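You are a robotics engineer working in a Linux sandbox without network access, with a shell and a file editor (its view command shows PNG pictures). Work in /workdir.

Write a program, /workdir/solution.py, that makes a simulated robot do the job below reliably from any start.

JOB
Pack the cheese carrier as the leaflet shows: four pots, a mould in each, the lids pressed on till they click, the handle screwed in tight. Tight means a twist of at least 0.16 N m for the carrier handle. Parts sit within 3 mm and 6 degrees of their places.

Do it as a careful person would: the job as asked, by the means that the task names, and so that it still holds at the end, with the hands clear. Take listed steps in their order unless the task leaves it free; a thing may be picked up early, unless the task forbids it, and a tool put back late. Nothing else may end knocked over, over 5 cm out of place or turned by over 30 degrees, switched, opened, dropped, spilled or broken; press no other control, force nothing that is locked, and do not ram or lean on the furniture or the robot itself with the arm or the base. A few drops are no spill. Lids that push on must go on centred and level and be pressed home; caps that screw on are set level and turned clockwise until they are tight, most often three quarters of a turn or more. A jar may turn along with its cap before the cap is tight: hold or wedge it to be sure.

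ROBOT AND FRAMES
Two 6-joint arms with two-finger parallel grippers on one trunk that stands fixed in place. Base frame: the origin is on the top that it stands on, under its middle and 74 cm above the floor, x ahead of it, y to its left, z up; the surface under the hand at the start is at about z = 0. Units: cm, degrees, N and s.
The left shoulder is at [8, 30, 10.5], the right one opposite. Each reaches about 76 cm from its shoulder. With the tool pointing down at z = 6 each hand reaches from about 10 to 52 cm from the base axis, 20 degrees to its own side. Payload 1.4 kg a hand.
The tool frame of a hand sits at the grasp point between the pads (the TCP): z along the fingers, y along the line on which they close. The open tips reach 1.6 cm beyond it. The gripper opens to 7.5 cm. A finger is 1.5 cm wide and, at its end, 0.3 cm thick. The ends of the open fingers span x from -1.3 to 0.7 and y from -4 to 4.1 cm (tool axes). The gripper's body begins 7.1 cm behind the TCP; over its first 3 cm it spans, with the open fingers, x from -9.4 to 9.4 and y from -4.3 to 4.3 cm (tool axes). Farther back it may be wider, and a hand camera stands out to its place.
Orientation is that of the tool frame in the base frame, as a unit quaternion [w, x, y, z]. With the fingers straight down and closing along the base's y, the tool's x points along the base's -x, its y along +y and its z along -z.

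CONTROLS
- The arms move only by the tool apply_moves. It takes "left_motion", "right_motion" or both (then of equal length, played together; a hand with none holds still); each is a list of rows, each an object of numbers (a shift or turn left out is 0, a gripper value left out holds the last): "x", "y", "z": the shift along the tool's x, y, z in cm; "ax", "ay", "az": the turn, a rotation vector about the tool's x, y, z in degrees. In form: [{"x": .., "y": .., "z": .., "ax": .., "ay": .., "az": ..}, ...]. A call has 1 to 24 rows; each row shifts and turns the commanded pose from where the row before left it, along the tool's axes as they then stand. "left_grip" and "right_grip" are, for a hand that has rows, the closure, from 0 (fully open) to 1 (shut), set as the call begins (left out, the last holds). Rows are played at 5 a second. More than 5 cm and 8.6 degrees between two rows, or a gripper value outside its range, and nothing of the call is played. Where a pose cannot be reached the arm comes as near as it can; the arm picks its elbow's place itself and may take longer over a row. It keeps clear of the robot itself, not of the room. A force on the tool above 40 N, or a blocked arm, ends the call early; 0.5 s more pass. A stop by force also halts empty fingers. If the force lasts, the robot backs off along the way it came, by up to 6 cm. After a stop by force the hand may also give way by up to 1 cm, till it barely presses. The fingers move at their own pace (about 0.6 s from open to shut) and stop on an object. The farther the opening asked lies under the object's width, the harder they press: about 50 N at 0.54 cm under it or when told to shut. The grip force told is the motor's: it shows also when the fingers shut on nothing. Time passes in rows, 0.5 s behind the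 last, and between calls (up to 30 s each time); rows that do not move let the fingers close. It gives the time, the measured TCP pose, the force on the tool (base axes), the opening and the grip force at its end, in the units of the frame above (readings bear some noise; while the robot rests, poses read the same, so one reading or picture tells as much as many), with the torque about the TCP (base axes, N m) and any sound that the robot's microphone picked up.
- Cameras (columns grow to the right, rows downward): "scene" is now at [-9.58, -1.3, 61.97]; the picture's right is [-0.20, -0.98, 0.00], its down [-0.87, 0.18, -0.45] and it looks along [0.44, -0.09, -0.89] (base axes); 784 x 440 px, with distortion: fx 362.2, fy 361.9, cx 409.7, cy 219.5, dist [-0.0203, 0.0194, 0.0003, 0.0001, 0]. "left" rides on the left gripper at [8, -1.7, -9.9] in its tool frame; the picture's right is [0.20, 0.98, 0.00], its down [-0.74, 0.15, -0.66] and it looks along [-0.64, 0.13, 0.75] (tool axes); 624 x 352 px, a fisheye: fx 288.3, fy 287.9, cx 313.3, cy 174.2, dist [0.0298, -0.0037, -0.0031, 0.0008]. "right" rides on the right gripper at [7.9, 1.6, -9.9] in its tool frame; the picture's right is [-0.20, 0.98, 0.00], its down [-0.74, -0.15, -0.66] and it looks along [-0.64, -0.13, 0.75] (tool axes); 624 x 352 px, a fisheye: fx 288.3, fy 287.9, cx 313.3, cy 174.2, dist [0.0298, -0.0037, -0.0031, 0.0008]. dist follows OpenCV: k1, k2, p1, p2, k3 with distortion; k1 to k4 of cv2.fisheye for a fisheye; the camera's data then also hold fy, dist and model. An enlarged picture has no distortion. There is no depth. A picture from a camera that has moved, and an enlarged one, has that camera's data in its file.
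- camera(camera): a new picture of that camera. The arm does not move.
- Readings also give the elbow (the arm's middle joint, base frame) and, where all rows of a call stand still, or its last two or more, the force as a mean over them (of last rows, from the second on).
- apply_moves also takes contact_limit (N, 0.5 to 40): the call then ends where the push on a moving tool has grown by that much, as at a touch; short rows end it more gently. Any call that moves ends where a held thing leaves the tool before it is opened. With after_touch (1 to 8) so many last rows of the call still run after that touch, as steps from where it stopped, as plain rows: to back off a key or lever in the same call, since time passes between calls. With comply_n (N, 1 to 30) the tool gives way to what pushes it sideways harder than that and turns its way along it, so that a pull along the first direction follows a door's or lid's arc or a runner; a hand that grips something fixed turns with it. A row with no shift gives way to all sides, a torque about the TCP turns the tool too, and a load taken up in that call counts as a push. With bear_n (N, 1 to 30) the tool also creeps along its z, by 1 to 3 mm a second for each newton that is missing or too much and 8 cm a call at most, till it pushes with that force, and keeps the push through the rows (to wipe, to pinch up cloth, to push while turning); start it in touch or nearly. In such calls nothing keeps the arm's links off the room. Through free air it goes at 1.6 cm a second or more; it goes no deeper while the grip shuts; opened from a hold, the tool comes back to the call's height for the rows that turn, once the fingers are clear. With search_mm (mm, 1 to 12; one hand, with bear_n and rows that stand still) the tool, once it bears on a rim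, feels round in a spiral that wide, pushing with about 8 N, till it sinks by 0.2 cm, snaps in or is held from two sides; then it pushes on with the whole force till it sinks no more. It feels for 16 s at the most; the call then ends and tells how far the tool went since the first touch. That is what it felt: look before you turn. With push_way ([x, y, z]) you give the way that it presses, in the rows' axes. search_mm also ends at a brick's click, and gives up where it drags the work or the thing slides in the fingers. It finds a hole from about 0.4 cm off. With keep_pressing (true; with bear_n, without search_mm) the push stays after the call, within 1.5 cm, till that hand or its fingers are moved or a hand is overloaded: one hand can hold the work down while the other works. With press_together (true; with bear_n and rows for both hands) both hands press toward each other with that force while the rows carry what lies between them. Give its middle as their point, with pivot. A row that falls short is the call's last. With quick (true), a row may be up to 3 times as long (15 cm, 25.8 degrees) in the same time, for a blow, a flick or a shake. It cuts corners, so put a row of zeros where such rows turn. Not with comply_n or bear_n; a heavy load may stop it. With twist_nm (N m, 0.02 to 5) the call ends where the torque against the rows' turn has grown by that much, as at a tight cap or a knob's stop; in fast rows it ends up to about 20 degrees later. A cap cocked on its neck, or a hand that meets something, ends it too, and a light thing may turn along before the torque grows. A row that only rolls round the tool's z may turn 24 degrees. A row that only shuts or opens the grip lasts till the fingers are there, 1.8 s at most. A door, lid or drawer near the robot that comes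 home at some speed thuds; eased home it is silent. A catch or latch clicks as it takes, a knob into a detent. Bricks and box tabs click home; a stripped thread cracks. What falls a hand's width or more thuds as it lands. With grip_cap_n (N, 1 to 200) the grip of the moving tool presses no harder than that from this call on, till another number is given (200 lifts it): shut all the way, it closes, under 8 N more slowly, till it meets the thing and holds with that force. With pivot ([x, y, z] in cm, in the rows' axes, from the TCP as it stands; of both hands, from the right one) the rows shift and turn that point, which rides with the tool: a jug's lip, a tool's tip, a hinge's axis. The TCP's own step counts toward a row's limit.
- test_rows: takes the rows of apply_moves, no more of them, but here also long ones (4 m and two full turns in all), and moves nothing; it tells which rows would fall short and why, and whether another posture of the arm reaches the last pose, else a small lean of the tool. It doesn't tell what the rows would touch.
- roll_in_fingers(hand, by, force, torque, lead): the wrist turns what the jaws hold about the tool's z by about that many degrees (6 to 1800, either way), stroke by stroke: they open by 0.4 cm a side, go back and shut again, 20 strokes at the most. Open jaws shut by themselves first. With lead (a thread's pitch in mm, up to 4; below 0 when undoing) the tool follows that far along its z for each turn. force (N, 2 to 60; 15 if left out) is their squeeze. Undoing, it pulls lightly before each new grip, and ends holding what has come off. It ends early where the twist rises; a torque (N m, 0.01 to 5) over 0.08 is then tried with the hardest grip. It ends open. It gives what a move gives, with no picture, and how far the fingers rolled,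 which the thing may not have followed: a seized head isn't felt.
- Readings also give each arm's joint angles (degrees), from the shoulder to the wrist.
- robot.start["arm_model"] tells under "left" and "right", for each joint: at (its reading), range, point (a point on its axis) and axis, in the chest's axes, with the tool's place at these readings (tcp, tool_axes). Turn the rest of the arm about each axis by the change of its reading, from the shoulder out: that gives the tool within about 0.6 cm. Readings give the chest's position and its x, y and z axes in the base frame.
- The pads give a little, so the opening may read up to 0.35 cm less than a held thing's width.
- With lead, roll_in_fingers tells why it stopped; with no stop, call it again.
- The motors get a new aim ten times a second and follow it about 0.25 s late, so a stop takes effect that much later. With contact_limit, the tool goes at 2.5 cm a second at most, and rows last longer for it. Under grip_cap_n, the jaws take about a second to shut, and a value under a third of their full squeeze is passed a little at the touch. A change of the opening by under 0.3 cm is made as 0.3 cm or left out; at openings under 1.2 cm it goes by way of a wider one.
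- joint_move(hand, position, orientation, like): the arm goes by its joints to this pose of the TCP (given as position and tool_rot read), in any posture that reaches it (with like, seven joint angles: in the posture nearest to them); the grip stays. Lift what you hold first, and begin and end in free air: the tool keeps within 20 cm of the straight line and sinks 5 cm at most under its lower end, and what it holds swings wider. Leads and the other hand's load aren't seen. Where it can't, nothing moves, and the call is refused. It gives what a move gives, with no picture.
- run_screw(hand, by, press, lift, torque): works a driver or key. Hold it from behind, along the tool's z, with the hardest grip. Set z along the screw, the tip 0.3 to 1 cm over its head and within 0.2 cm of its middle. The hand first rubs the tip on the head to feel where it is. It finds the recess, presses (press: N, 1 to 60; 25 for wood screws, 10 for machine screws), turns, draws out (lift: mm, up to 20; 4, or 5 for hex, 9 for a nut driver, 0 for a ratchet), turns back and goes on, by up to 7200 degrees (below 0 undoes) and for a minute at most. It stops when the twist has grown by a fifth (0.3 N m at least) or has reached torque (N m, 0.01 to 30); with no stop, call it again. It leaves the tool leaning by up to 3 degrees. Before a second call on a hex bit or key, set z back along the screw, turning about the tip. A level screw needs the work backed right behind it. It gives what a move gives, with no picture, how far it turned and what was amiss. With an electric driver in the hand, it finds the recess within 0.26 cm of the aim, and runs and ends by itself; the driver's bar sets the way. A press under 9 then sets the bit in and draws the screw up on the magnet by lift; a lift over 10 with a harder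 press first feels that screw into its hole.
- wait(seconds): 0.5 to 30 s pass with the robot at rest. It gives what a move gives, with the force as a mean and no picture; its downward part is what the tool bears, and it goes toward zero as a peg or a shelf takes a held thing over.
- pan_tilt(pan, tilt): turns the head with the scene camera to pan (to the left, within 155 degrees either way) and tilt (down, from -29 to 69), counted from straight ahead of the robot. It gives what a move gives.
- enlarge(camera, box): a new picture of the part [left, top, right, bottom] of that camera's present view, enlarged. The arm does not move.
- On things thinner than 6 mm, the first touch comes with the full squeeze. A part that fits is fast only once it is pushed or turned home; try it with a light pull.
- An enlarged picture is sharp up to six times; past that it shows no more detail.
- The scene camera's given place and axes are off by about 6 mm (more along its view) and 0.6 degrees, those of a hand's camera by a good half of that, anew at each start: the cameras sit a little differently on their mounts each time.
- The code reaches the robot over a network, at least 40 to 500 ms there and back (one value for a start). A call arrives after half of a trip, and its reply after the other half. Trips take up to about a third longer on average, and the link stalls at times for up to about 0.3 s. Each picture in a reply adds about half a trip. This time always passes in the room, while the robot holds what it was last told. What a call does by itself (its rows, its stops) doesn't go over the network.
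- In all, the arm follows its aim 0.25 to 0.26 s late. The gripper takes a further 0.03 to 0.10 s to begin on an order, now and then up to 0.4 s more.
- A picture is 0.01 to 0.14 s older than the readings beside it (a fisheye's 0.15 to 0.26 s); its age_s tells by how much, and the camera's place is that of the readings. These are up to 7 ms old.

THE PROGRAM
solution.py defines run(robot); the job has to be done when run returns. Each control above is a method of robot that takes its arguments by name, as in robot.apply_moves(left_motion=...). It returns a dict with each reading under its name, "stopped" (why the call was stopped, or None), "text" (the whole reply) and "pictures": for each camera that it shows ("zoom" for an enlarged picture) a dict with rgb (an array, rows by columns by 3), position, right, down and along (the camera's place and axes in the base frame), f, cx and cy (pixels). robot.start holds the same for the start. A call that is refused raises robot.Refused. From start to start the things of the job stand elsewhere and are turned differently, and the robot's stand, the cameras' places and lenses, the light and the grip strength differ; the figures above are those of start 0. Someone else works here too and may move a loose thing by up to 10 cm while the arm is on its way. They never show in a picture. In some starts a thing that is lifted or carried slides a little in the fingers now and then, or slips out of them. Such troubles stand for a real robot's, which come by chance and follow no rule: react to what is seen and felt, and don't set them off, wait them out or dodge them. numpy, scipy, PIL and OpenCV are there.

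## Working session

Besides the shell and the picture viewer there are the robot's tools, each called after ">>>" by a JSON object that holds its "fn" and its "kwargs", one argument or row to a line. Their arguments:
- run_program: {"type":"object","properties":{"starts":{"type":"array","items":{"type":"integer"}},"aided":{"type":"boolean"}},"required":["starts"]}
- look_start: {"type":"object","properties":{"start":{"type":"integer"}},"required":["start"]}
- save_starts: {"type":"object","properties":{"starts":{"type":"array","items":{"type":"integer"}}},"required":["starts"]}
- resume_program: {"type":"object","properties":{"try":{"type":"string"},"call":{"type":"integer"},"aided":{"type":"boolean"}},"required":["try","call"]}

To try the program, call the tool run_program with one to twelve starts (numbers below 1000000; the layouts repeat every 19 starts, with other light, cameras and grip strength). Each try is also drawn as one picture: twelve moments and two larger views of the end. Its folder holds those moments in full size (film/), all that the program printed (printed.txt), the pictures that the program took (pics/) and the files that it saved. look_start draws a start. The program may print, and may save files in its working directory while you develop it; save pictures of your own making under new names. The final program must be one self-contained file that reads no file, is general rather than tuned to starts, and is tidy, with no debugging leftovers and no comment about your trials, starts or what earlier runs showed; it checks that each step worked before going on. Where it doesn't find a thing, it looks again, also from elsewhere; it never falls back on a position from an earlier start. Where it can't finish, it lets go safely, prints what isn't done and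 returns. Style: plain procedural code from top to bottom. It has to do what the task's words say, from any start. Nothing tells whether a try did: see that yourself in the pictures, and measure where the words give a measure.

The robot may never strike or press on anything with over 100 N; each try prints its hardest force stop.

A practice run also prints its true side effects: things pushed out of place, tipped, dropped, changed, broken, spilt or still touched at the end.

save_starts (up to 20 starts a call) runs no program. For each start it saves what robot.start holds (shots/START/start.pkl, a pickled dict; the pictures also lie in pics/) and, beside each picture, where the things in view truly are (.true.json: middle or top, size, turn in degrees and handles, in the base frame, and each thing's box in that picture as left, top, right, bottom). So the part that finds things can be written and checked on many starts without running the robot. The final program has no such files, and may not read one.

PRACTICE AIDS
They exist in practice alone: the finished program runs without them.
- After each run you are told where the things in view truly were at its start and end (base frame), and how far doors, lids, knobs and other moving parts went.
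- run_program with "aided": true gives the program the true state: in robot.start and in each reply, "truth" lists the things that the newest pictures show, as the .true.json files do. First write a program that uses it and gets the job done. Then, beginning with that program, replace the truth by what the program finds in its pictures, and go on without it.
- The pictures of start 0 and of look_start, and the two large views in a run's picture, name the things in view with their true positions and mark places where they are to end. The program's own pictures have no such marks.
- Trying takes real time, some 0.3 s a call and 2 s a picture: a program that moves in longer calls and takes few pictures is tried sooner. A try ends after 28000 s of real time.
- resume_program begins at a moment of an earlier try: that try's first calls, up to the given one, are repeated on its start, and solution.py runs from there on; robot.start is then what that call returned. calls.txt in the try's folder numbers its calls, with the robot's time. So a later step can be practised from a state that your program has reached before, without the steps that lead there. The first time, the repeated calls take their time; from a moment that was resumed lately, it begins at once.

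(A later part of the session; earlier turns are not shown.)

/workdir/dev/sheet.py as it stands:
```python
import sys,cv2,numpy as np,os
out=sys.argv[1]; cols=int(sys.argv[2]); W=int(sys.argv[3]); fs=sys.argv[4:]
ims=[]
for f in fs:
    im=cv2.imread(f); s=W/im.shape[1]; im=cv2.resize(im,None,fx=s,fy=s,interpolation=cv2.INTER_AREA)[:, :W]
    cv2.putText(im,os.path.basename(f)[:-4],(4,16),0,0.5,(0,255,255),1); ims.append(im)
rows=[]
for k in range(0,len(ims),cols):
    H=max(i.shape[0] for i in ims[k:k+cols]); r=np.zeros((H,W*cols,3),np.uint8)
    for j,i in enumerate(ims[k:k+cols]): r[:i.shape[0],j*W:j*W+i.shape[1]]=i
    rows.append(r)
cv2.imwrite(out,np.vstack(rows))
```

```bash
cd /workdir/runs/020_start311; grep -nE "Trouble|RIGHTING|GONE|handle" log.txt | cut -c1-260 | head -60; ls *handle*.jpg | head -80 | tr '\n' ' '
```

```text
149:    v82 loose_handle [ 23.51 -31.52   2.12] [0.1  0.99 0.03] fit 0.76/133; [51.42  5.76  0.45] [ 0.03 -0.03  1.  ] fit 0.35/107; [44.65 -8.31  1.82] [ 0.95 -0.32  0.02] fit 0.27/121; [ 33.84 -24.24   2.01] [-0.98  0.19 -0.02] fit 0.29/141; [ 19.88 -20.04  
450:    v252 loose_handle [ 23.83 -31.7    1.99] [ 0.01  1.   -0.01] fit 0.34/96; [ 17.4  -24.17   1.92] [ 0.94  0.33 -0.03] fit 0.19/97
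452:    v252 fallen_handle [ 23.81 -15.54   9.4 ] [ 0.03 -0.64 -0.77] fit 0.33/62; [ 23.76 -31.7    2.21] [ 0.01  1.   -0.05] fit 0.34/97; [ 17.96 -22.02   9.93] [ 0.61  0.02 -0.79] fit 0.15/60; [ 26.72 -23.17  14.16] [-0.6  -0.01 -0.8 ] fit 0.19/70; [ 13.92 -
453:    GONE handle [ 24.05 -26.3    2.27] 88.39
455:    v255 loose_handle [ 23.95 -31.71   1.73] [0.11 0.99 0.02] fit 0.75/134; [51.49  5.62  0.43] [ 0.02 -0.01  1.  ] fit 0.31/108; [44.62 -8.25  1.82] [ 0.95 -0.32  0.02] fit 0.29/121; [ 20.39 -20.37   0.37] [0.01 0.02 1.  ] fit 0.24/116; [ 33.97 -24.48   1
457:    v257 loose_handle [ 29.92 -13.97   1.63] [-0.61 -0.79  0.  ] fit 0.26/81; [ 19.73 -30.23   1.56] [0.49 0.87 0.01] fit 0.18/106
459:    v257 fallen_handle [ 20.33 -28.97   6.67] [ 0.43  0.78 -0.44] fit 0.40/101; [ 23.45 -16.35  10.02] [ 0.05 -0.57 -0.82] fit 0.26/69; [ 18.11 -22.35  10.49] [ 0.61  0.02 -0.79] fit 0.22/63; [ 27.59 -22.85  13.91] [-0.66  0.01 -0.75] fit 0.15/63; [ 16.28 
460:    GONE handle [ 24.5  -26.49   1.84] 88.76
462:    v260 loose_handle [ 23.75 -31.56   2.06] [0.1  0.99 0.03] fit 0.70/131; [51.48  5.68  0.43] [ 0.03 -0.02  1.  ] fit 0.34/106; [ 19.85 -19.98   0.41] [ 0.02 -0.01  1.  ] fit 0.24/123; [ 33.57 -25.63   1.95] [-0.94  0.33 -0.01] fit 0.24/141
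464:    v263 loose_handle [50.05 18.6   0.38] [-0.02  0.    1.  ] fit 0.25/117
466:    v266 loose_handle [ 23.92 -31.73   1.7 ] [0.12 0.99 0.01] fit 0.74/132; [51.6   5.59  0.42] [ 0.02 -0.01  1.  ] fit 0.35/105; [ 19.99 -19.92   0.41] [ 0.   -0.02  1.  ] fit 0.23/117
469:    v270 loose_handle [ 23.89 -31.73   1.75] [0.12 0.99 0.01] fit 0.51/128; [51.57  5.94  0.45] [ 0.02 -0.04  1.  ] fit 0.35/102; [ 34.07 -22.31   1.92] [-1.   -0.01 -0.01] fit 0.28/141; [ 20.44 -20.06   0.36] [-0.02 -0.    1.  ] fit 0.21/119
471:    v272 loose_handle 
473:    v274 loose_handle [ 50.73 -12.76   1.85] [ 0.32  0.95 -0.  ] fit 0.38/76; [ 57.83 -25.44   1.86] [-0.03  1.   -0.01] fit 0.37/115; [ 49.38 -17.4    2.03] [0.98 0.18 0.  ] fit 0.24/90
475:    v276 loose_handle 
477:    v278 loose_handle [ 24.56 -31.05   2.18] [0.09 1.   0.  ] fit 0.79/118
479:    v280 loose_handle [ 23.38 -30.52   2.22] [ 0.09  1.   -0.01] fit 0.75/117
481:    v282 loose_handle [ 28.59 -57.17   1.92] [ 0.68 -0.73 -0.  ] fit 0.31/113
483:    v284 loose_handle [ 21.73 -55.94   0.27] [0.   0.02 1.  ] fit 0.31/139
485:    v286 loose_handle [ 35.69 -74.67   1.42] [ 0.66 -0.75 -0.05] fit 0.43/104; [ 48.12 -72.61   2.  ] [-0.87 -0.5  -0.01] fit 0.36/64; [ 36.31 -65.29   2.14] [ 0.52 -0.86 -0.  ] fit 0.34/59; [ 30.57 -81.58   1.93] [0.9  0.44 0.01] fit 0.35/115
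486:Trouble: no handle is to be seen
489:    v288 loose_handle 
490:    v288 fallen_handle [53.84  7.37  6.19] [-0.62 -0.38  0.68] fit 0.71/53; [47.91 10.37  6.28] [-0.15 -0.67  0.72] fit 0.57/112; [50.36  8.25  1.66] [-0.24 -0.26  0.94] fit 0.51/132; [51.57 17.06 12.06] [-0.69  0.23 -0.69] fit 0.59/114
492:    v290 loose_handle 
493:    v290 fallen_handle [37.26 11.76  5.64] [0.22 0.4  0.89] fit 0.26/75; [43.49  4.66  5.74] [0.84 0.35 0.42] fit 0.33/129; [44.55  6.15  1.21] [-0.15  0.32  0.94] fit 0.21/89
495:    v292 loose_handle 
496:    v292 fallen_handle [52.07 10.61  4.69] [-0.5  -0.45  0.74] fit 0.47/94; [35.32  8.65  7.14] [ 0.72 -0.34  0.61] fit 0.44/75; [40.46 -8.96  5.94] [ 0.99 -0.07  0.09] fit 0.36/59; [39.77 14.47  6.91] [0.9  0.34 0.29] fit 0.38/100; [45.84 -5.21 13.78] [ 0
498:    v295 loose_handle [ 23.96 -31.75   1.65] [0.11 0.99 0.01] fit 0.76/132; [51.48  5.69  0.43] [ 0.02 -0.02  1.  ] fit 0.32/103; [ 20.14 -20.23   0.39] [-0.01  0.01  1.  ] fit 0.27/118; [ 44.78 -12.65   1.79] [0.98 0.19 0.03] fit 0.28/126
499:    v295 fallen_handle [ 23.88 -31.81   1.48] [0.14 0.99 0.01] fit 0.78/131; [ 19.16 -19.43  12.  ] [ 0.39 -0.27 -0.88] fit 0.64/59; [39.87  4.42  8.  ] [0.73 0.05 0.68] fit 0.55/94; [42.01 -6.66  8.94] [ 0.79 -0.45 -0.43] fit 0.51/100; [ 40.37 -11.19  17.
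501:    v298 loose_handle [ 23.96 -31.76   1.63] [0.11 0.99 0.02] fit 0.73/132; [51.59  5.68  0.43] [ 0.02 -0.02  1.  ] fit 0.32/103; [44.66 -8.31  1.82] [ 0.95 -0.32  0.01] fit 0.25/122; [ 34.02 -23.95   1.94] [-0.99  0.15 -0.01] fit 0.27/141; [ 19.91 -19.87 
502:    v298 fallen_handle [ 23.94 -31.81   1.45] [0.13 0.99 0.02] fit 0.73/136; [41.25  4.67  6.47] [0.74 0.04 0.67] fit 0.57/91; [ 19.71 -19.78  11.03] [ 0.48 -0.28 -0.83] fit 0.64/40; [43.47 -6.61 14.59] [ 0.48 -0.41 -0.77] fit 0.52/94; [41.97 -6.65  8.99] 
504:    v301 loose_handle [50.31 18.91  0.36] [-0.02  0.02  1.  ] fit 0.38/111
505:    v301 fallen_handle [47.52  6.62  2.15] [ 0.8  -0.02  0.61] fit 0.52/127; [55.1  10.46  5.72] [-0.58 -0.43  0.69] fit 0.37/109; [28.49 51.48 15.42] [ 0.05  0.07 -1.  ] fit 0.28/80; [47.55  0.35  6.04] [0.17 0.67 0.72] fit 0.35/136; [41.1  17.25  5.43] [
507:    v304 loose_handle [ 24.1  -31.89   1.3 ] [0.13 0.99 0.  ] fit 0.75/133; [51.47  5.69  0.43] [ 0.03 -0.02  1.  ] fit 0.30/107; [ 51.59 -19.11   1.98] [ 0.07  1.   -0.01] fit 0.26/115; [44.65 -8.29  1.83] [ 0.95 -0.32  0.01] fit 0.26/123; [ 20.16 -20.08 
508:    v304 fallen_handle [ 24.05 -31.93   1.23] [ 0.14  0.99 -0.01] fit 0.76/137; [ 19.94 -19.93  10.65] [ 0.47 -0.28 -0.83] fit 0.72/61; [47.17  5.74  1.68] [0.8  0.01 0.6 ] fit 0.55/104; [41.78 -6.63  9.18] [ 0.78 -0.44 -0.43] fit 0.51/102
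511:    v308 loose_handle [ 23.97 -31.77   1.66] [0.12 0.99 0.01] fit 0.52/134; [51.56  5.88  0.44] [ 0.02 -0.04  1.  ] fit 0.34/106; [ 34.05 -23.69   1.84] [-0.99  0.13  0.  ] fit 0.29/140; [ 20.08 -20.11   0.41] [-0.01  0.    1.  ] fit 0.20/117
512:    v308 fallen_handle [ 23.91 -31.72   1.77] [0.11 0.99 0.02] fit 0.54/134; [ 17.7  -18.67  14.36] [ 0.48 -0.25 -0.84] fit 0.58/59; [39.2   4.32  8.6 ] [0.79 0.06 0.61] fit 0.53/95; [48.53  5.08 13.06] [ 0.69  0.09 -0.72] fit 0.83/29
514:    v310 loose_handle 
515:    v310 fallen_handle [ 25.15 -65.92   5.53] [ 0.22 -0.35  0.91] fit 0.26/126
517:    v312 loose_handle [ 23.53 -30.95   2.09] [0.09 1.   0.01] fit 0.89/62; [ 24.2  -21.96  -1.44] [ 0.06 -0.06  1.  ] fit 0.60/29; [ 50.58 -12.88   1.98] [ 0.32  0.95 -0.  ] fit 0.41/70; [ 57.21 -25.87   2.01] [0.08 1.   0.01] fit 0.41/113
518:    v312 fallen_handle [ 23.52 -30.95   2.07] [0.09 1.   0.01] fit 0.89/65; [ 41.72 -18.4    2.86] [0.8  0.04 0.6 ] fit 0.65/94; [ 49.01 -17.66   2.72] [-0.01  0.96  0.29] fit 0.59/66; [47.48 -7.17 10.16] [ 0.44  0.22 -0.87] fit 0.53/105; [ 24.71 -22.26   
520:    v314 loose_handle [ 17.81 -17.76   1.68] [ 0.86 -0.51 -0.04] fit 0.20/94
521:    v314 fallen_handle [51.82  7.79  5.85] [-0.59 -0.4   0.7 ] fit 0.61/112; [47.37 10.96  2.04] [-0.63  0.25  0.73] fit 0.54/113; [40.39 11.59 13.88] [ 0.29  0.56 -0.78] fit 0.56/104; [ 21.66 -22.5   10.  ] [ 0.43 -0.   -0.9 ] fit 0.56/61; [ 16.61 -19.13 
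523:    v316 loose_handle [ 24.52 -31.12   2.19] [ 0.09  1.   -0.01] fit 0.76/123
524:    v316 fallen_handle [ 24.51 -31.11   2.2 ] [ 0.09  1.   -0.01] fit 0.77/122; [ 22.2  -22.21   6.4 ] [ 0.52  0.03 -0.85] fit 0.76/52; [41.99 -2.69  5.16] [-0.34  0.07  0.94] fit 0.39/123; [ 30.6  -21.91  10.94] [-0.46 -0.02 -0.89] fit 0.30/129; [ 16.64 -
526:    v318 loose_handle [ 23.29 -30.48   2.36] [ 0.1   1.   -0.02] fit 0.70/118
527:    v318 fallen_handle [ 23.55 -30.45   1.84] [0.07 1.   0.03] fit 0.72/116; [ 19.84 -23.48   8.69] [ 0.56  0.28 -0.78] fit 0.35/61; [ 24.71 -47.56   5.01] [-0.02  0.03  1.  ] fit 0.37/140; [ 27.19 -23.38  13.81] [-0.61  0.09 -0.79] fit 0.25/99; [ 19.3  -1
529:    v320 loose_handle [ 29.17 -57.19   0.18] [0.02 0.02 1.  ] fit 0.31/139
530:    v320 fallen_handle [ 31.86 -72.09   1.19] [-0.11  0.85  0.52] fit 0.47/112; [ 21.16 -66.36   7.98] [ 0.85  0.52 -0.01] fit 0.45/112; [ 24.13 -52.01   4.76] [-0.   -0.02  1.  ] fit 0.41/136; [ 28.44 -60.43  14.26] [ 0.27 -0.45 -0.85] fit 0.32/109; [ 31.
532:    v322 loose_handle 
533:    v322 fallen_handle [ 16.1  -49.55   6.54] [ 0.64 -0.69  0.33] fit 0.28/130; [ 19.85 -53.65   4.62] [ 0.54 -0.35  0.76] fit 0.21/110
535:    v324 loose_handle [ 34.47 -76.4    2.4 ] [ 0.82 -0.56 -0.04] fit 0.43/107; [ 41.01 -70.88   1.7 ] [ 0.36 -0.93 -0.  ] fit 0.30/71; [ 32.61 -66.6    0.57] [-0.01  0.01  1.  ] fit 0.37/136
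536:    v324 fallen_handle [ 30.03 -79.84   2.5 ] [0.82 0.47 0.31] fit 0.52/131; [ 31.65 -65.28   2.  ] [-0.03  0.06  1.  ] fit 0.46/137; [ 34.63 -73.21   1.96] [ 0.68 -0.73  0.04] fit 0.45/110; [ 22.87 -75.25   6.44] [ 0.26 -0.89  0.36] fit 0.36/67; [ 37.8  -
537:Trouble: no handle is to be seen
540:    v326 loose_handle [53.31 16.07  2.16] [-0.37  0.93 -0.05] fit 0.46/129; [47.03 12.19  1.7 ] [0.15 0.99 0.03] fit 0.39/75
541:    v326 fallen_handle [41.88  6.24  4.68] [0.87 0.11 0.48] fit 0.60/130; [45.83 16.3   6.91] [ 0.37  0.82 -0.43] fit 0.61/84; [53.26  7.15  6.6 ] [-0.63 -0.39  0.67] fit 0.66/53; [41.74  4.    6.03] [-0.19  0.88  0.43] fit 0.53/112; [55.21 -1.4   4.45] [-
543:    v328 loose_handle 
544:    v328 fallen_handle [34.12 12.56  5.44] [-0.13  0.29  0.95] fit 0.38/112; [43.24  4.58  5.22] [0.83 0.3  0.48] fit 0.39/130; [41.28 11.68  6.11] [-0.23  0.68  0.69] fit 0.31/109
546:    v330 loose_handle 
547:    v330 fallen_handle [46.96 -5.68 13.44] [ 0.28 -0.48 -0.83] fit 0.46/108; [ 41.31 -12.06   6.23] [0.95 0.31 0.06] fit 0.41/66; [52.4  10.65  4.53] [-0.49 -0.46  0.74] fit 0.49/89; [35.19  8.64  7.33] [ 0.72 -0.35  0.6 ] fit 0.39/83; [40.62 -1.68  6.25] 
v082_loose_handle.jpg v252_fallen_handle.jpg v252_loose_handle.jpg v255_loose_handle.jpg v257_fallen_handle.jpg v257_loose_handle.jpg v260_loose_handle.jpg v263_loose_handle.jpg v266_loose_handle.jpg v270_loose_handle.jpg v272_loose_handle.jpg v274_loose_handle.jpg v276_loose_handle.jpg v278_loose_handle.jpg v280_loose_handle.jpg v282_loose_handle.jpg v284_loose_handle.jpg v286_loose_handle.jpg v288_fallen_handle.jpg v288_loose_handle.jpg v290_fallen_handle.jpg v290_loose_handle.jpg v292_fallen_handle.jpg v292_loose_handle.jpg v295_fallen_handle.jpg v295_loose_handle.jpg v298_fallen_handle.jpg v298_loose_handle.jpg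 v301_fallen_handle.jpg v301_loose_handle.jpg v304_fallen_handle.jpg v304_loose_handle.jpg v308_fallen_handle.jpg v308_loose_handle.jpg v310_fallen_handle.jpg v310_loose_handle.jpg v312_fallen_handle.jpg v312_loose_handle.jpg v314_fallen_handle.jpg v314_loose_handle.jpg v316_fallen_handle.jpg v316_loose_handle.jpg v318_fallen_handle.jpg v318_loose_handle.jpg v320_fallen_handle.jpg v320_loose_handle.jpg v322_fallen_handle.jpg v322_loose_handle.jpg v324_fallen_handle.jpg v324_loose_handle.jpg v326_fallen_handle.jpg v326_loose_handle.jpg v328_fallen_handle.jpg v328_loose_handle.jpg v330_fallen_handle.jpg v330_loose_handle.jpg v333_fallen_handle.jpg v333_loose_handle.jpg v336_fallen_handle.jpg v336_loose_handle.jpg v339_fallen_handle.jpg v339_loose_handle.jpg v342_fallen_handle.jpg v342_loose_handle.jpg v346_fallen_handle.jpg v346_loose_handle.jpg v348_fallen_handle.jpg v348_loose_handle.jpg v350_fallen_handle.jpg v350_loose_handle.jpg v352_fallen_handle.jpg v352_loose_handle.jpg v354_fallen_handle.jpg v354_loose_handle.jpg v356_fallen_handle.jpg v356_loose_handle.jpg v358_fallen_handle.jpg v358_loose_handle.jpg v360_fallen_handle.jpg v360_loose_handle.jpg 
```

View /workdir/runs/020_start311/film.png

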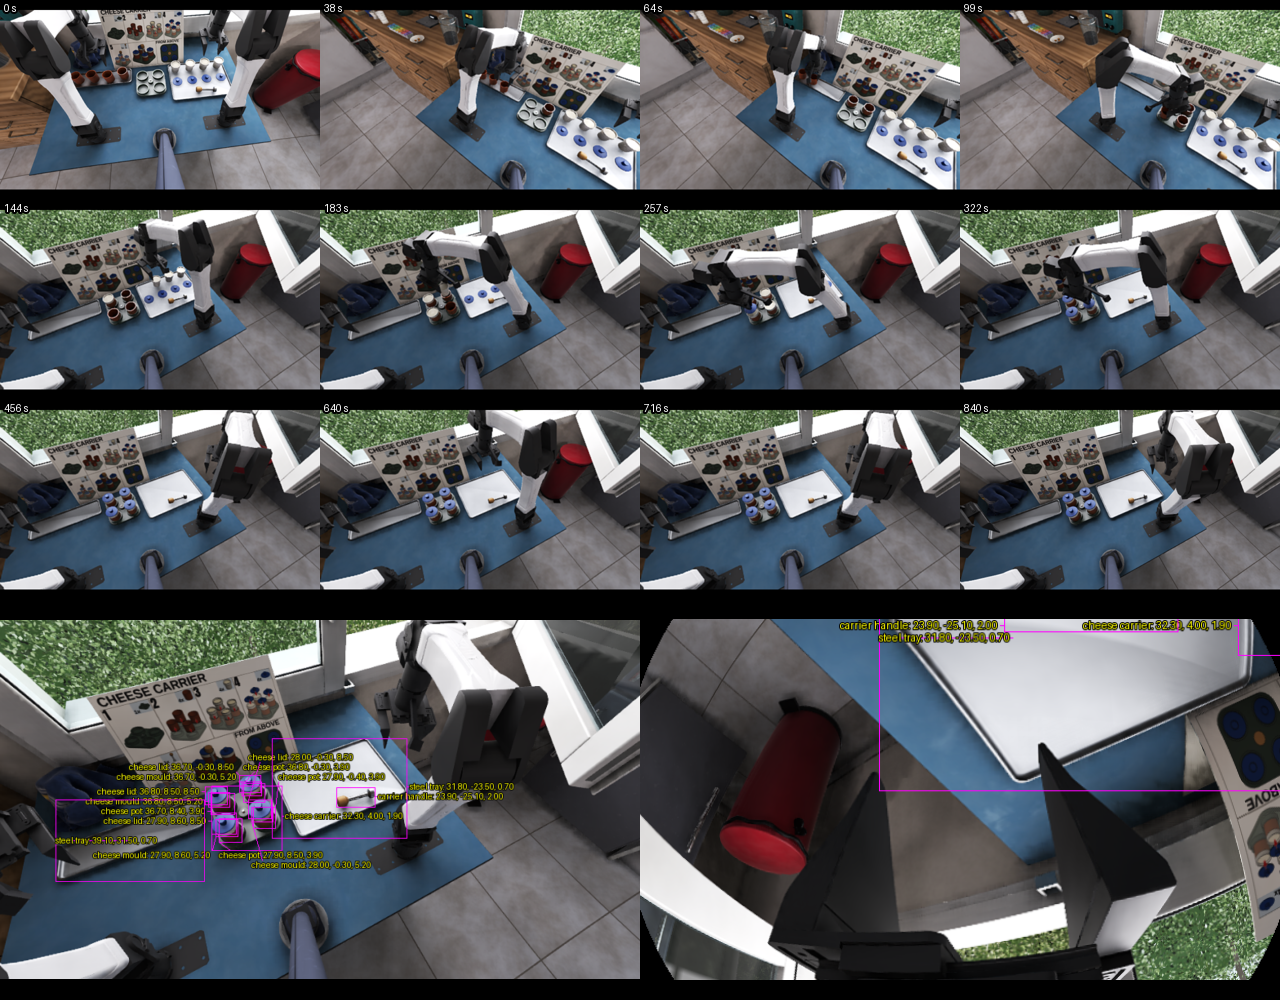

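```bash
cd /workdir/runs/020_start311; sed -n 440,461p log.txt | cut -c1-330; python ../../dev/sheet.py /tmp/s.png 2 700 v252_loose_handle.jpg v257_loose_handle.jpg v278_loose_handle.jpg v280_loose_handle.jpg
```

```text
#246 t=333.6 w=1151  right_motion=4 -> [28.4, -1.38, 9.62] F [-2.0, -2.0, 23.5] T [0.2, -0.14, 0.02] w 1.71 33.2  {'heard': 'snap'}
    press error 26 [-0.03 -0.12 -0.23]
#247 t=336.2 w=1163  right_motion=10 -> [28.48, -1.11, 9.87] F [-2.3, -3.6, -0.3] T [0.03, 0.0, 0.01] w 1.71 33.6  
#248 t=337.3 w=1167  right_motion=1 right_grip=0.55 grip_cap_n=200 -> [28.75, -0.88, 9.88] F [0.0, -0.2, 1.0] T [0.02, 0.0, 0.02] w 3.42 0.0  
#249 t=338.7 w=1171  right_motion=4 -> [28.68, -1.01, 13.11] F [-0.1, 0.0, 0.3] T [0.0, -0.04, 0.01] w 3.42 0.1  
    level [-0.26 -0.01  0.01] skew [-3.14  1.02  0.02] q [53. 20. 78. 70. 92.  1.] at [32.82  3.33  0.44]
    v250 check [28.57 -1.22  7.87] [-0.01 -0.01  1.  ] fit 0.86/128; [32.83  3.28  0.4 ] [-0.  0.  1.] fit 0.88/857
    CHECK lid [0.02 0.01 0.08] [-0.67 -0.42]
SAVED lid 250
#251 t=342.6 w=1181  right_motion=12 right_grip=0.0 -> [21.56, -26.72, 7.89] F [-0.1, -0.6, 0.8] T [0.01, 0.01, 0.0] w 7.45 0.1  
    v252 loose_handle [ 23.83 -31.7    1.99] [ 0.01  1.   -0.01] fit 0.34/96; [ 17.4  -24.17   1.92] [ 0.94  0.33 -0.03] fit 0.19/97
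    v252 inspect [ 23.5  -30.56   2.18] [0.09 1.   0.01] fit 0.86/93
    v252 fallen_handle [ 23.81 -15.54   9.4 ] [ 0.03 -0.64 -0.77] fit 0.33/62; [ 23.76 -31.7    2.21] [ 0.01  1.   -0.05] fit 0.34/97; [ 17.96 -22.02   9.93] [ 0.61  0.02 -0.79] fit 0.15/60; [ 26.72 -23.17  14.16] [-0.6  -0.01 -0.8 ] fit 0.19/70; [ 13.92 -19.33  10.74] [ 0.79 -0.45 -0.42] fit 0.09/60; [ 16.34 -31.24   6.25] [0.4
    GONE handle [ 24.05 -26.3    2.27] 88.39
#253 t=347.4 w=1198  right_motion=10 right_grip=0.0 -> [21.36, -42.94, 16.44] F [-1.0, 0.7, -1.9] T [-0.03, -0.01, -0.02] w 7.45 0.0  
    v255 loose_handle [ 23.95 -31.71   1.73] [0.11 0.99 0.02] fit 0.75/134; [51.49  5.62  0.43] [ 0.02 -0.01  1.  ] fit 0.31/108; [44.62 -8.25  1.82] [ 0.95 -0.32  0.02] fit 0.29/121; [ 20.39 -20.37   0.37] [0.01 0.02 1.  ] fit 0.24/116; [ 33.97 -24.48   1.91] [-0.98  0.21 -0.01] fit 0.24/140
#256 t=352.2 w=1211  right_motion=10 right_grip=0.0 -> [22.07, -27.04, 7.77] F [-0.8, 1.0, -0.2] T [-0.01, 0.02, 0.01] w 7.45 0.0  
    v257 loose_handle [ 29.92 -13.97   1.63] [-0.61 -0.79  0.  ] fit 0.26/81; [ 19.73 -30.23   1.56] [0.49 0.87 0.01] fit 0.18/106
    v257 inspect [ 23.48 -30.6    2.2 ] [0.09 1.   0.01] fit 0.88/98
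    v257 fallen_handle [ 20.33 -28.97   6.67] [ 0.43  0.78 -0.44] fit 0.40/101; [ 23.45 -16.35  10.02] [ 0.05 -0.57 -0.82] fit 0.26/69; [ 18.11 -22.35  10.49] [ 0.61  0.02 -0.79] fit 0.22/63; [ 27.59 -22.85  13.91] [-0.66  0.01 -0.75] fit 0.15/63; [ 16.28 -15.05   6.45] [ 0.5  -0.86 -0.  ] fit 0.15/65; [ 12.47 -22.51  10.04] [ 0
    GONE handle [ 24.5  -26.49   1.84] 88.76
#258 t=356.7 w=1225  right_motion=8 right_grip=0.0 -> [23.22, -19.96, 16.27] F [-0.4, -0.1, -0.6] T [-0.01, 0.0, 0.01] w 7.45 0.0  
```

View /tmp/s.png

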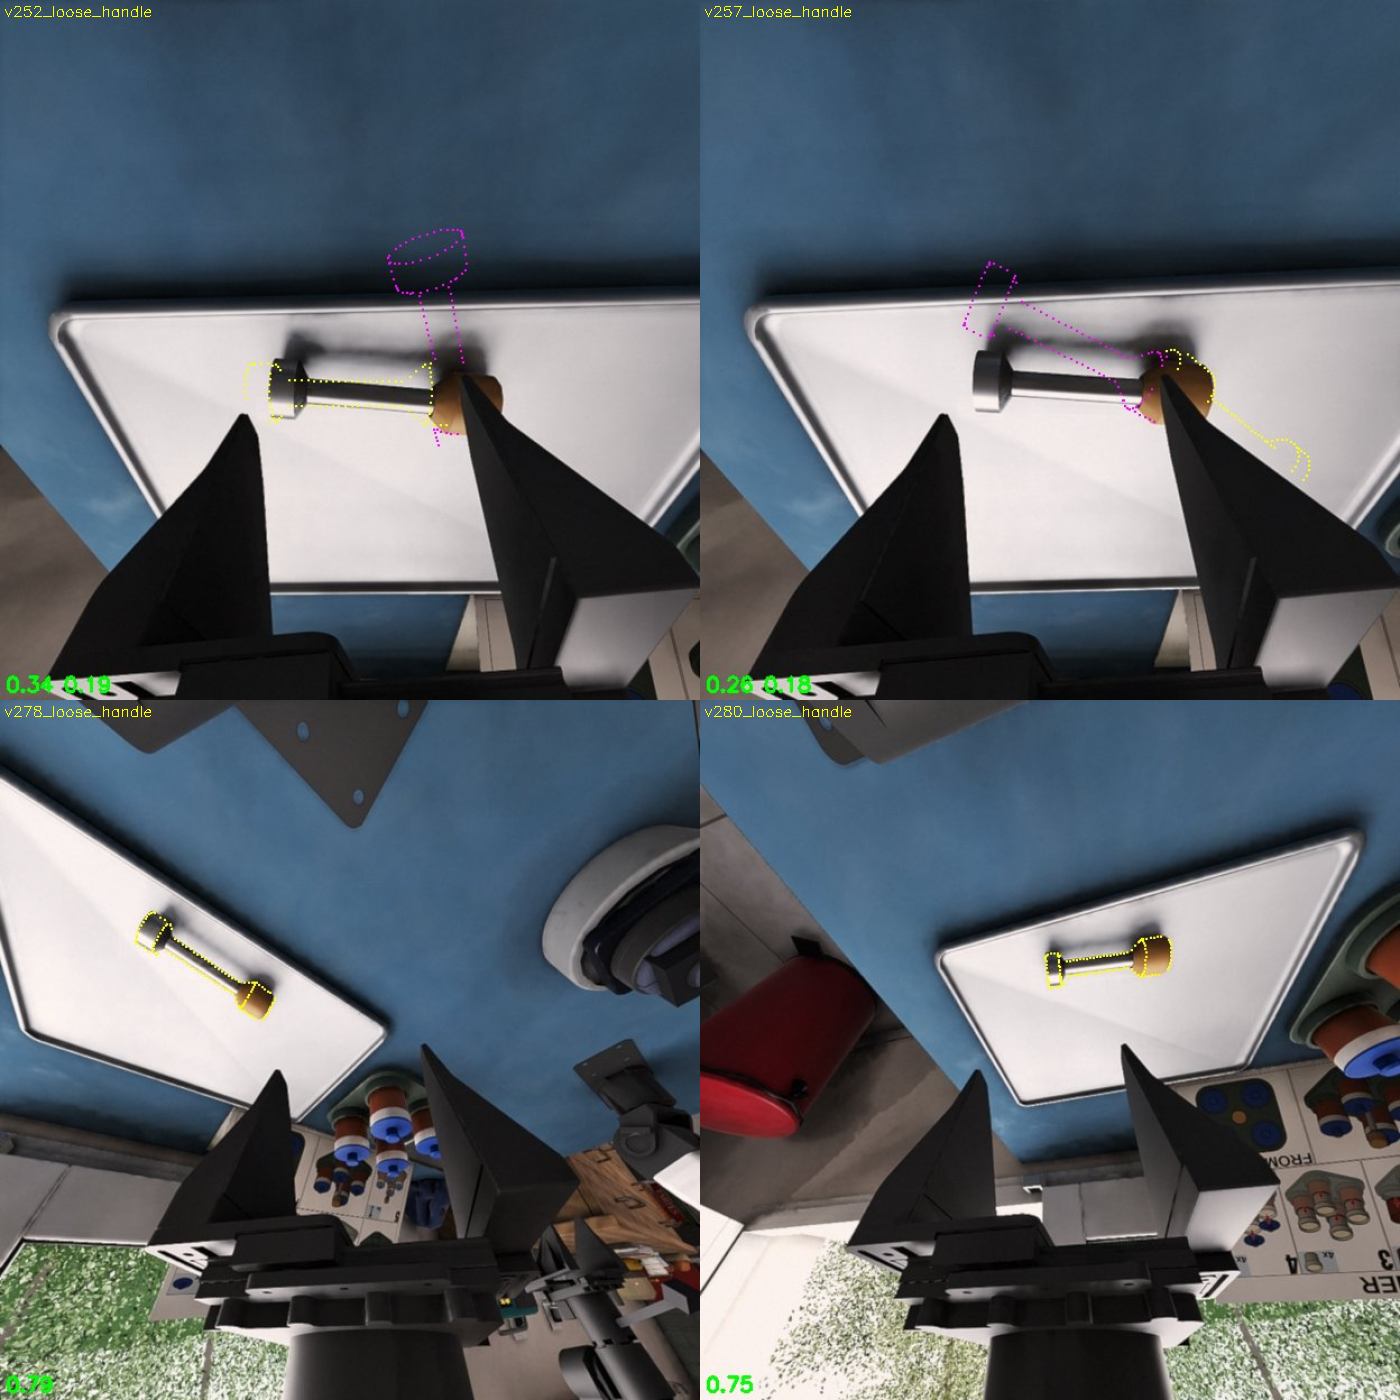

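```bash
cd /workdir/dev; cat core.py
```

```text
"""Packs the cheese carrier: pots, moulds, lids and handle. Units are cm, degrees and N, in the base frame."""
import cv2
import numpy as np
from scipy.ndimage import map_coordinates
from scipy.spatial import cKDTree
from scipy.spatial.transform import Rotation

# ---------------------------------------------------------------- the things

UP = np.array([0.0, 0.0, 1.0])

# Per part: its hand, number and height; what it goes onto, its foot's height over the carrier's plate, how deep it
# goes in and with what play; where it is gripped when it stands and when it lies (height on the part, depth on the
# pad, width there); the tilt from which it settles upright by itself, and the tilts at which it can rest on a table.
PARTS = {
    "pot": dict(hand="left", count=4, height=5.0, onto="socket", seat=0.0, depth=1.6, play=0.25,
                standing=(4.0, 0.3, 5.35), lying=(3.3, 0.3, 5.25), steady=27, rests=(0, 88, 180)),
    "mould": dict(hand="right", count=4, height=5.2, onto="pot", seat=1.2, depth=3.82, play=0.25,
                  standing=(4.55, 0.3, 5.35), lying=(4.4, 0.3, 5.35), steady=22, rests=(0, 83, 180)),
    "lid": dict(hand="right", count=4, height=2.2, onto="mould", seat=6.0, depth=0.4, play=0.13,
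                standing=(1.9, 0.75, 1.85), lying=(0.6, 0.7, 5.5), steady=70, rests=(0, 143, 180)),
    "handle": dict(hand="right", count=1, height=10.5, onto="boss", seat=1.56, depth=0.8, play=0.13,
                   standing=(9.35, 0.2, 2.9), lying=(9.3, 0.65, 2.9), foot=(0.6, 0.65, 2.8), steady=0, rests=(0, 90)),
}

# The four sockets and the middle of the carrier's plate.
PLACES = np.array([(4.39, 4.39, 1.4), (4.39, -4.39, 1.4), (-4.39, 4.39, 1.4), (-4.39, -4.39, 1.4), (0.0, 0.0, 1.4)])
MIDDLE = 4
CARRIER = [("boss" if k == MIDDLE else "socket", foot) for k, foot in enumerate(PLACES)]

# Outline of one open finger near its tip, in the tool frame.
FINGER_LINES = np.array([[(0.45, 4.07, 1.6), (0.6, 4.35, -0.72)], [(0.6, 4.35, -0.72), (0.7, 4.76, -2.5)],
                         [(-0.38, 3.75, 1.5), (-2.92, 3.75, -1.5)], [(0.45, 3.75, 1.6), (0.45, 4.07, 1.6)],
                         [(0.45, 3.75, 1.6), (-0.38, 3.75, 1.6)]])

# Turned shapes, in cm from their foot: sharp rims (height, radius) and walls (height, radius, height, radius).
SHAPES = {
    "pot": {"rims": [(5.0, 2.675), (5.0, 2.4), (0.15, 2.47)], "walls": [(0.15, 2.47, 5.0, 2.675)]},
    "mould": {"rims": [(5.2, 2.675), (5.2, 2.37), (3.82, 2.675), (0.16, 2.07)],
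              "walls": [(3.82, 2.675, 5.2, 2.675), (0.16, 2.07, 3.82, 2.27)]},
    "lid": {"rims": [(0.7, 2.65), (0.49, 2.75), (2.2, 0.79), (0.7, 0.77), (1.91, 0.93), (0.0, 2.18)],
            "walls": [(0.0, 2.18, 0.49, 2.25), (0.49, 2.75, 0.7, 2.65), (0.7, 0.77, 1.91, 0.77),
                      (1.91, 0.93, 2.2, 0.79)]},
    "handle": {"rims": [(0.0, 1.39), (1.1, 1.39), (8.33, 1.47), (10.47, 1.28)],
               "walls": [(0.0, 1.39, 1.1, 1.39), (1.1, 1.39, 1.6, 0.6), (1.6, 0.6, 7.42, 0.6), (7.42, 0.68, 8.33, 1.47),
                         (8.33, 1.47, 10.33, 1.47), (10.33, 1.47, 10.47, 1.28)]},
    "socket": {"rims": [(1.56, 3.19), (1.56, 2.79), (0.0, 3.19)], "walls": [(0.0, 3.19, 1.56, 3.19)]},
    "boss": {"rims": [(1.56, 1.33), (0.0, 1.38), (2.33, 0.3)], "walls": [(0.0, 1.38, 1.56, 1.38), (1.56, 0.38, 2.3, 0.38)]},
    "fingers": {"rims": [], "walls": [], "lines": np.vstack([FINGER_LINES, FINGER_LINES * [1, -1, 1]])},
}

# Rings (height, radius) just under the coloured surface of each part.
PAINT = {"pot": [(0.8, 2.0), (2.6, 2.1), (4.4, 2.2), (3.0, 0.8)], "mould": [(1.0, 1.6), (4.8, 2.2), (4.8, 0.9)],
         "lid": [(0.6, 2.3), (0.6, 1.6), (1.5, 0.4)], "handle": [(8.8, 1.0), (10.0, 1.0), (9.4, 0.4)]}


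def unit(v):
    return v / np.linalg.norm(v, axis=-1, keepdims=True)


def turn(vector):
    return Rotation.from_rotvec(np.asarray(vector, float), degrees=True).as_matrix()


def between(a, b):
    """The shortest turn that takes direction a to direction b."""
    return Rotation.align_vectors([b], [a])[0].as_matrix()


def ring(height, radius, count):
    angles = np.linspace(0, 2 * np.pi, count, endpoint=False)
    return np.c_[radius * np.cos(angles), radius * np.sin(angles), np.full(count, height)]


def compass(direction):
    return np.degrees(np.arctan2(direction[1], direction[0]))


def thing(parts, place, axes=None):
    """A rigid group of shapes: one shape's name, or a list of (name, foot in the group's own frame)."""
    if isinstance(parts, str):
        parts = [(parts, np.zeros(3))]
    return {"name": parts[0][0], "parts": parts, "p": np.array(place, float), "R": np.eye(3) if axes is None else axes}


def middle(item):
    return item["p"] + item["R"][:, 2] * (PARTS[item["name"]]["height"] / 2 if item["name"] in PARTS else 0)


def apart(one, other):
    return np.linalg.norm(middle(one) - middle(other))


def tilt_of(item):
    return np.degrees(np.arccos(np.clip(item["R"][2, 2], -1, 1)))


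def lowest(item):
    axis = item["R"][:, 2]
    return item["p"][2] + min(z * axis[2] - r * np.hypot(*axis[:2]) for z, r in SHAPES[item["name"]]["rims"] + [(0, 1)])


def resting(name, tilt, heading, spot):
    """The part tipped toward the heading, with its middle over the spot and its lowest point at the spot's height."""
    item = thing(name, np.zeros(3), turn([0, 0, heading]) @ turn([0, tilt, 0]))
    return dict(item, p=spot - np.append(middle(item)[:2], lowest(item)))


# ---------------------------------------------------------------- finding things in pictures

def project(view, points):
    """Pixels of base-frame points in an enlarged (distortion-free) picture."""
    d = points - view["position"]
    depth = np.maximum(d @ view["along"], 0.5)
    return np.stack([view["cx"] + view["f"] * (d @ view["right"]) / depth,
                     view["cy"] + view["f"] * (d @ view["down"]) / depth], -1)


def find_edges(view):
    """Adds the picture's edge points, and per edge direction the distance to the nearest of them."""
    image = cv2.GaussianBlur(np.sqrt(view["rgb"].astype(np.float32) + 12.0) * 20.0, (0, 0), 1.1)
    gx, gy = cv2.Sobel(image, cv2.CV_32F, 1, 0), cv2.Sobel(image, cv2.CV_32F, 0, 1)
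    xx, yy, xy = (gx * gx).mean(2), (gy * gy).mean(2), (gx * gy).mean(2)
    angle = 0.5 * np.arctan2(2 * xy, xx - yy)
    strength = np.sqrt(0.5 * (xx + yy + np.hypot(xx - yy, 2 * xy)))
    low = max(9.0, 2.2 * float(np.median(strength)))
    crest = cv2.Canny((8 * strength * np.cos(angle)).astype(np.int16), (8 * strength * np.sin(angle)).astype(np.int16),
                      8 * low, 16 * low, L2gradient=True)
    v, u = np.nonzero(crest)
    a = angle[v, u]
    before, after = (map_coordinates(strength, [v + s * np.sin(a), u + s * np.cos(a)], order=1, mode="nearest")
                     for s in (-1, 1))
    shift = np.clip(0.5 * (after - before) / np.maximum(2 * strength[v, u] - before - after, 1e-3), -0.7, 0.7)
    view["edges"] = np.c_[u + shift * np.cos(a), v + shift * np.sin(a)]
    view["tree"] = cKDTree(np.c_[view["edges"], 6 * np.cos(2 * a), 6 * np.sin(2 * a)])
    view["gaps"] = np.empty((8,) + crest.shape, np.float32)
    for k in range(8):
        alike = np.cos(2 * a - k * np.pi / 4) > 0.75
        blank = np.ones(crest.shape, np.uint8)
        blank[v[alike], u[alike]] = 0
        view["gaps"][k] = cv2.distanceTransform(blank, cv2.DIST_L2, 3)
    view.setdefault("clear", np.ones(crest.shape, bool))
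    r, g, b = cv2.split(cv2.GaussianBlur(view["rgb"].astype(np.float32), (0, 0), 1.5) + 2.0)
    warm, cool = (g - b) / np.maximum(r - b, 1e-3), (g - r) / np.maximum(b - r, 1e-3)
    view["tints"] = {"pot": (b < 0.75 * r) & (warm > -0.25) & (warm < 0.38),
                     "handle": (b < 0.8 * r) & (warm > 0.34) & (warm < 0.8) & (r > 30),
                     "lid": (r < 0.8 * b) & (cool > -0.1) & (cool < 0.46),
                     "mould": (np.minimum(r, b) > 0.72 * np.maximum(r, b)) & (g > 45)}


def hidden(points, eye, item, margin):
    """Which points the item's walls, grown by the margin, hide from the eye."""
    out = np.zeros(len(points), bool)
    start, way = (eye - item["p"]) @ item["R"], (points - eye) @ item["R"]
    rise = np.where(np.abs(way[:, 2]) < 1e-6, 1e-6, way[:, 2])
    for name, foot in item["parts"]:
        o = start - foot
        for z0, r0, z1, r1 in SHAPES[name]["walls"]:
            flare = (r1 - r0) / (z1 - z0)
            radius, growth = r0 + margin + flare * (o[2] - z0), flare * rise
            a = way[:, 0] ** 2 + way[:, 1] ** 2 - growth ** 2
            b = way[:, :2] @ o[:2] - radius * growth
            low, high = (z0 - margin - o[2]) / rise, (z1 + margin - o[2]) / rise
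            enter, leave = np.maximum(np.minimum(low, high), 0), np.minimum(np.maximum(low, high), 1)
            t = np.stack([enter, leave, np.clip(-b / np.maximum(a, 1e-9), enter, leave)])
            out |= (enter < leave) & ((a * t * t + 2 * b * t).min(0) + o[:2] @ o[:2] < radius ** 2)
    return out


def outline(view, item, others=(), spacing=0.3):
    """The item's edges that the view should show: points and their directions, in the item's frame."""
    eye = (view["position"] - item["p"]) @ item["R"]
    points, ways = [], []
    for name, foot in item["parts"]:
        for height, radius in SHAPES[name]["rims"]:
            rim = ring(height, radius, int(2 * np.pi * radius / spacing) + 1)
            points.append(foot + rim)
            ways.append(np.cross(UP, rim) / radius)
        for a, b in np.array(SHAPES[name].get("lines", ())):
            share = np.linspace(0, 1, 2 * int(np.linalg.norm(b - a) / spacing * 2) + 3)[1::2]
            points.append(foot + a + np.outer(share, b - a))
            ways.append(np.tile(unit(b - a), (len(share), 1)))
        o = eye - foot
        for z0, r0, z1, r1 in SHAPES[name]["walls"]:
            flare, z = (r1 - r0) / (z1 - z0), np.arange(z0 + spacing / 2, z1 - 0.1, spacing)
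            cosine = (r0 + flare * (o[2] - z0)) / max(np.hypot(o[0], o[1]), 1e-6)
            for side in (-1, 1) if abs(cosine) < 0.95 else ():
                a = np.arctan2(o[1], o[0]) + side * np.arccos(cosine)
                way = np.array([flare * np.cos(a), flare * np.sin(a), 1.0])
                points.append(foot + [r0 * np.cos(a), r0 * np.sin(a), z0] + np.outer(z - z0, way))
                ways.append(np.tile(unit(way), (len(z), 1)))
    points, ways = np.vstack(points), np.vstack(ways)
    world = points @ item["R"].T + item["p"]
    keep = ~hidden(world, view["position"], item, -0.04)
    for other in others:
        keep &= ~hidden(world, view["position"], other, 0.12)
    points, ways, world = points[keep], ways[keep], world[keep]
    # Where a rim is seen edge-on its points crowd together; only one of them per cell of the picture counts.
    cell = 0.6 * spacing * view["f"] / max((middle(item) - view["position"]) @ view["along"], 1.0)
    first = np.unique(np.floor(project(view, world) / cell) @ [1.0, 1e4], return_index=True)[1]
    return points[first], ways[first]


def in_view(view, pixels):
    """Rounded pixel indices, and which of them lie in the picture and clear of the fingers."""
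    rows, columns = view["clear"].shape
    u, v = np.rint(pixels[..., 0]).astype(int), np.rint(pixels[..., 1]).astype(int)
    inside = (u > 1) & (u < columns - 2) & (v > 1) & (v < rows - 2)
    u, v = np.clip(u, 0, columns - 1), np.clip(v, 0, rows - 1)
    return u, v, inside & view["clear"][v, u]


def edge_normals(view, world, ways):
    pixels = project(view, world)
    step = project(view, world + 0.02 * ways) - pixels
    return pixels, np.arctan2(step[..., 0], -step[..., 1])


def match(view, item, points, ways, shifts, reach):
    """For each shift of the item, the share of its outline that lies within reach (pixels) of like edges."""
    world = points @ item["R"].T + item["p"]
    _, angle = edge_normals(view, world, ways @ item["R"].T)
    u, v, seen = in_view(view, project(view, world + shifts[:, None]))
    gap = view["gaps"][np.rint(angle * 8 / np.pi).astype(int) % 8, v, u]
    return (np.maximum(0, 1 - gap / reach) * seen).sum(1) / np.maximum(seen.sum(1), 0.5 * len(points) + 1)


def refine(view, item, others=(), slack=(1.0, 1.0, 1.0, 4.0, 4.0, 4.0), reaches=(5, 4, 3, 2.2, 1.6, 1.2, 1.2)):
    """Fits the item's pose to the edges; slack is how far it may be off (cm along, degrees about x, y, z)."""
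    item = dict(item)
    moved, stiffness = np.zeros(6), np.diag(4.0 / np.square(slack))
    for k, reach in enumerate(reaches):
        if k in (0, 3):
            points, ways = outline(view, item, others)
            if len(points) < 30:
                return dict(item, fit=0.0, count=0)
        world = points @ item["R"].T + item["p"]
        centre = world.mean(0)
        pixels, angle = edge_normals(view, world, ways @ item["R"].T)
        normal = np.c_[np.cos(angle), np.sin(angle)]
        seen = in_view(view, pixels)[2]
        distance, nearest = view["tree"].query(np.c_[pixels, 6 * np.cos(2 * angle), 6 * np.sin(2 * angle)])
        error = ((view["edges"][nearest] - pixels) * normal).sum(1)
        weight = seen * (distance < 2 * reach + 2.5) / (1 + (error / reach) ** 2) ** 2
        slope = np.stack([((project(view, world + 0.01 * e) - pixels) * normal).sum(1) * 100 for e in np.eye(3)], 1)
        jacobian = np.c_[slope, np.radians(np.cross(world - centre, slope))]
        step = np.linalg.solve(jacobian.T @ (jacobian * weight[:, None]) + stiffness,
                               jacobian.T @ (weight * error) - stiffness @ moved)
        moved += step
        item["p"] = centre + step[:3] + turn(step[3:]) @ (item["p"] - centre)
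        item["R"] = turn(step[3:]) @ item["R"]
    item["count"] = int(seen.sum())
    item["fit"] = float((seen * (distance < 4) / (1 + (error / 1.5) ** 4)).sum() / max(seen.sum(), 0.4 * len(points)))
    return item


def best_fit(*items):
    return max(items, key=lambda item: item["fit"])


def locate(view, item, others=(), spread=1.5, slack=(1.0, 1.0, 1.0, 4.0, 4.0, 4.0), tries=6):
    """Searches a cube of half-width spread round the item's pose and refines the best few matches."""
    points, ways = outline(view, item, others, 0.45)
    if len(points) < 8:
        return dict(item, fit=0.0, count=0)
    sight = unit(points.mean(0) @ item["R"].T + item["p"] - view["position"])
    across = unit(np.cross(sight, view["down"]))
    flat, deep = np.linspace(-spread, spread, 25), np.linspace(-spread, spread, 9)
    shifts = np.stack(np.meshgrid(flat, flat, deep), -1).reshape(-1, 3) @ [across, np.cross(sight, across), sight]
    scale = view["f"] / ((item["p"] - view["position"]) @ view["along"])
    score = match(view, item, points, ways, shifts, max(3.0, scale * spread / 10))
    found = []
    for _ in range(tries):
        best = shifts[score.argmax()]
        found.append(refine(view, dict(item, p=item["p"] + best), others, slack))
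        off = shifts - best
        score[np.linalg.norm(off - 0.75 * np.outer(off @ sight, sight), axis=1) < 0.14 * spread] = -1
    best = best_fit(*found)
    return best_fit(best, refine(view, best, others, slack, (14, 12, 10, 8, 7, 6, 5, 4, 3, 2.2, 1.6, 1.2, 1.2)))


def tinted(view, item, others=(), shifts=np.zeros((1, 3)), density=16):
    """For each shift of the item, the share of what is to be seen of it that has its colour."""
    name = item["name"]
    if name not in PAINT:
        return np.ones(len(shifts))
    spots = np.vstack([ring(*circle, density) for circle in PAINT[name]]) @ item["R"].T + item["p"] + shifts[:, None]
    u, v, seen = in_view(view, project(view, spots))
    for other in others:
        seen &= ~hidden(spots.reshape(-1, 3), view["position"], other, 0.0).reshape(seen.shape)
    return (view["tints"][name][v, u] & seen).sum(1) / np.maximum(seen.sum(1), 0.35 * seen.shape[1])


def perforated(view, mould):
    """Whether the picture shows edges, those of its holes, all over the side of the mould that faces the camera."""
    spots = np.vstack([ring(height, 2.15, 24) for height in (0.8, 1.5, 2.2, 2.9)])
    world, normals = spots @ mould["R"].T + mould["p"], unit(spots * [1, 1, 0]) @ mould["R"].T
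    u, v, seen = in_view(view, project(view, world))
    seen &= (normals * unit(view["position"] - world)).sum(1) > 0.4
    scale = view["f"] / ((middle(mould) - view["position"]) @ view["along"])
    return (view["gaps"].min(0)[v, u][seen] < 0.21 * scale).sum() > max(0.72 * seen.sum(), 19)


def worth(item):
    """How much of the picture a fit explains, less what it lacks."""
    return item["count"] * (item["fit"] - 0.45)


def shown(view, item, others):
    """Whether the picture shows most of the fitted item, and in its colour; white proves less than other colours."""
    least = 0.8 if item["name"] == "mould" else 0.45
    return (item["count"] > 0.5 * len(outline(view, item)[0]) and tinted(view, item, others)[0] > least
            and tinted(view, item)[0] > 0.72 * least)


def polish(view, item, others, slack):
    """Improves a rough fit, also by trying it turned a little where the slack allows that."""
    item = max(item, locate(view, item, others, 0.8, slack), key=worth)
    for angle in (24, 12) if min(slack[3:]) > 10 and tinted(view, item)[0] > 0.8 else ():
        centre, spins = middle(item), [turn(angle * item["R"] @ axle) for axle in ring(0, 1, 6)]
        turned = [dict(item, p=centre + spin @ (item["p"] - centre), R=spin @ item["R"]) for spin in spins]
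        item = max([item] + [locate(view, other, others, 0.8, slack, tries=1) for other in turned], key=worth)
    return item


def in_line(view, item, other):
    sight = unit(middle(item) - view["position"])
    return np.linalg.norm(np.cross(middle(other) - middle(item), sight)) < 2.3


def scan(view, postures, centre, half, slack, others=(), tries=14, step=0.4):
    """Slides each posture of a thing over the table, half (x, y) to each side of the centre; gives the best fits."""
    tile = np.arange(-5.0, 5.0, step)
    shifts = np.stack(np.meshgrid(tile, tile, [0.0]), -1).reshape(-1, 3)
    peaks = []
    for x in centre[0] + np.arange(5 - half[0], half[0], 10.0):
        for y in centre[1] + np.arange(5 - half[1], half[1], 10.0):
            for posture in postures:
                probe = dict(posture, p=posture["p"] + [x, y, 0])
                likely = shifts[tinted(view, probe, (), shifts, 3) > 0.55]
                likely = likely[tinted(view, probe, others, likely, 3) > 0.55] if len(likely) else likely
                depth = (probe["p"] - view["position"]) @ view["along"]
                if len(likely) and depth > 5:
                    points, ways = outline(view, probe, spacing=0.6)
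                    score = match(view, probe, points, ways, likely, max(3.0, view["f"] * step / depth))
                    while score.max() > 0.25:
                        best = likely[score.argmax()]
                        peaks.append(((score.max() - 0.2) * len(points) ** 0.5, dict(probe, p=probe["p"] + best)))
                        score[np.linalg.norm(likely - best, axis=1) < 4] = 0
    chosen = []
    for _, item in sorted(peaks, key=lambda peak: -peak[0]):
        if len(chosen) < tries and sum(apart(item, c) < 2.5 for c in chosen) < min(len(postures), 5):
            chosen.append(item)
    found = []
    for item in sorted((refine(view, c, others, slack) for c in chosen), key=worth, reverse=True):
        if item["fit"] > 0.4 and all(apart(item, c) > 3.5 for c in found):
            item = polish(view, item, others, slack)
        if shown(view, item, others) and all(apart(item, c) > 3.5 and not in_line(view, item, c) for c in found):
            found.append(item)
    return found
```

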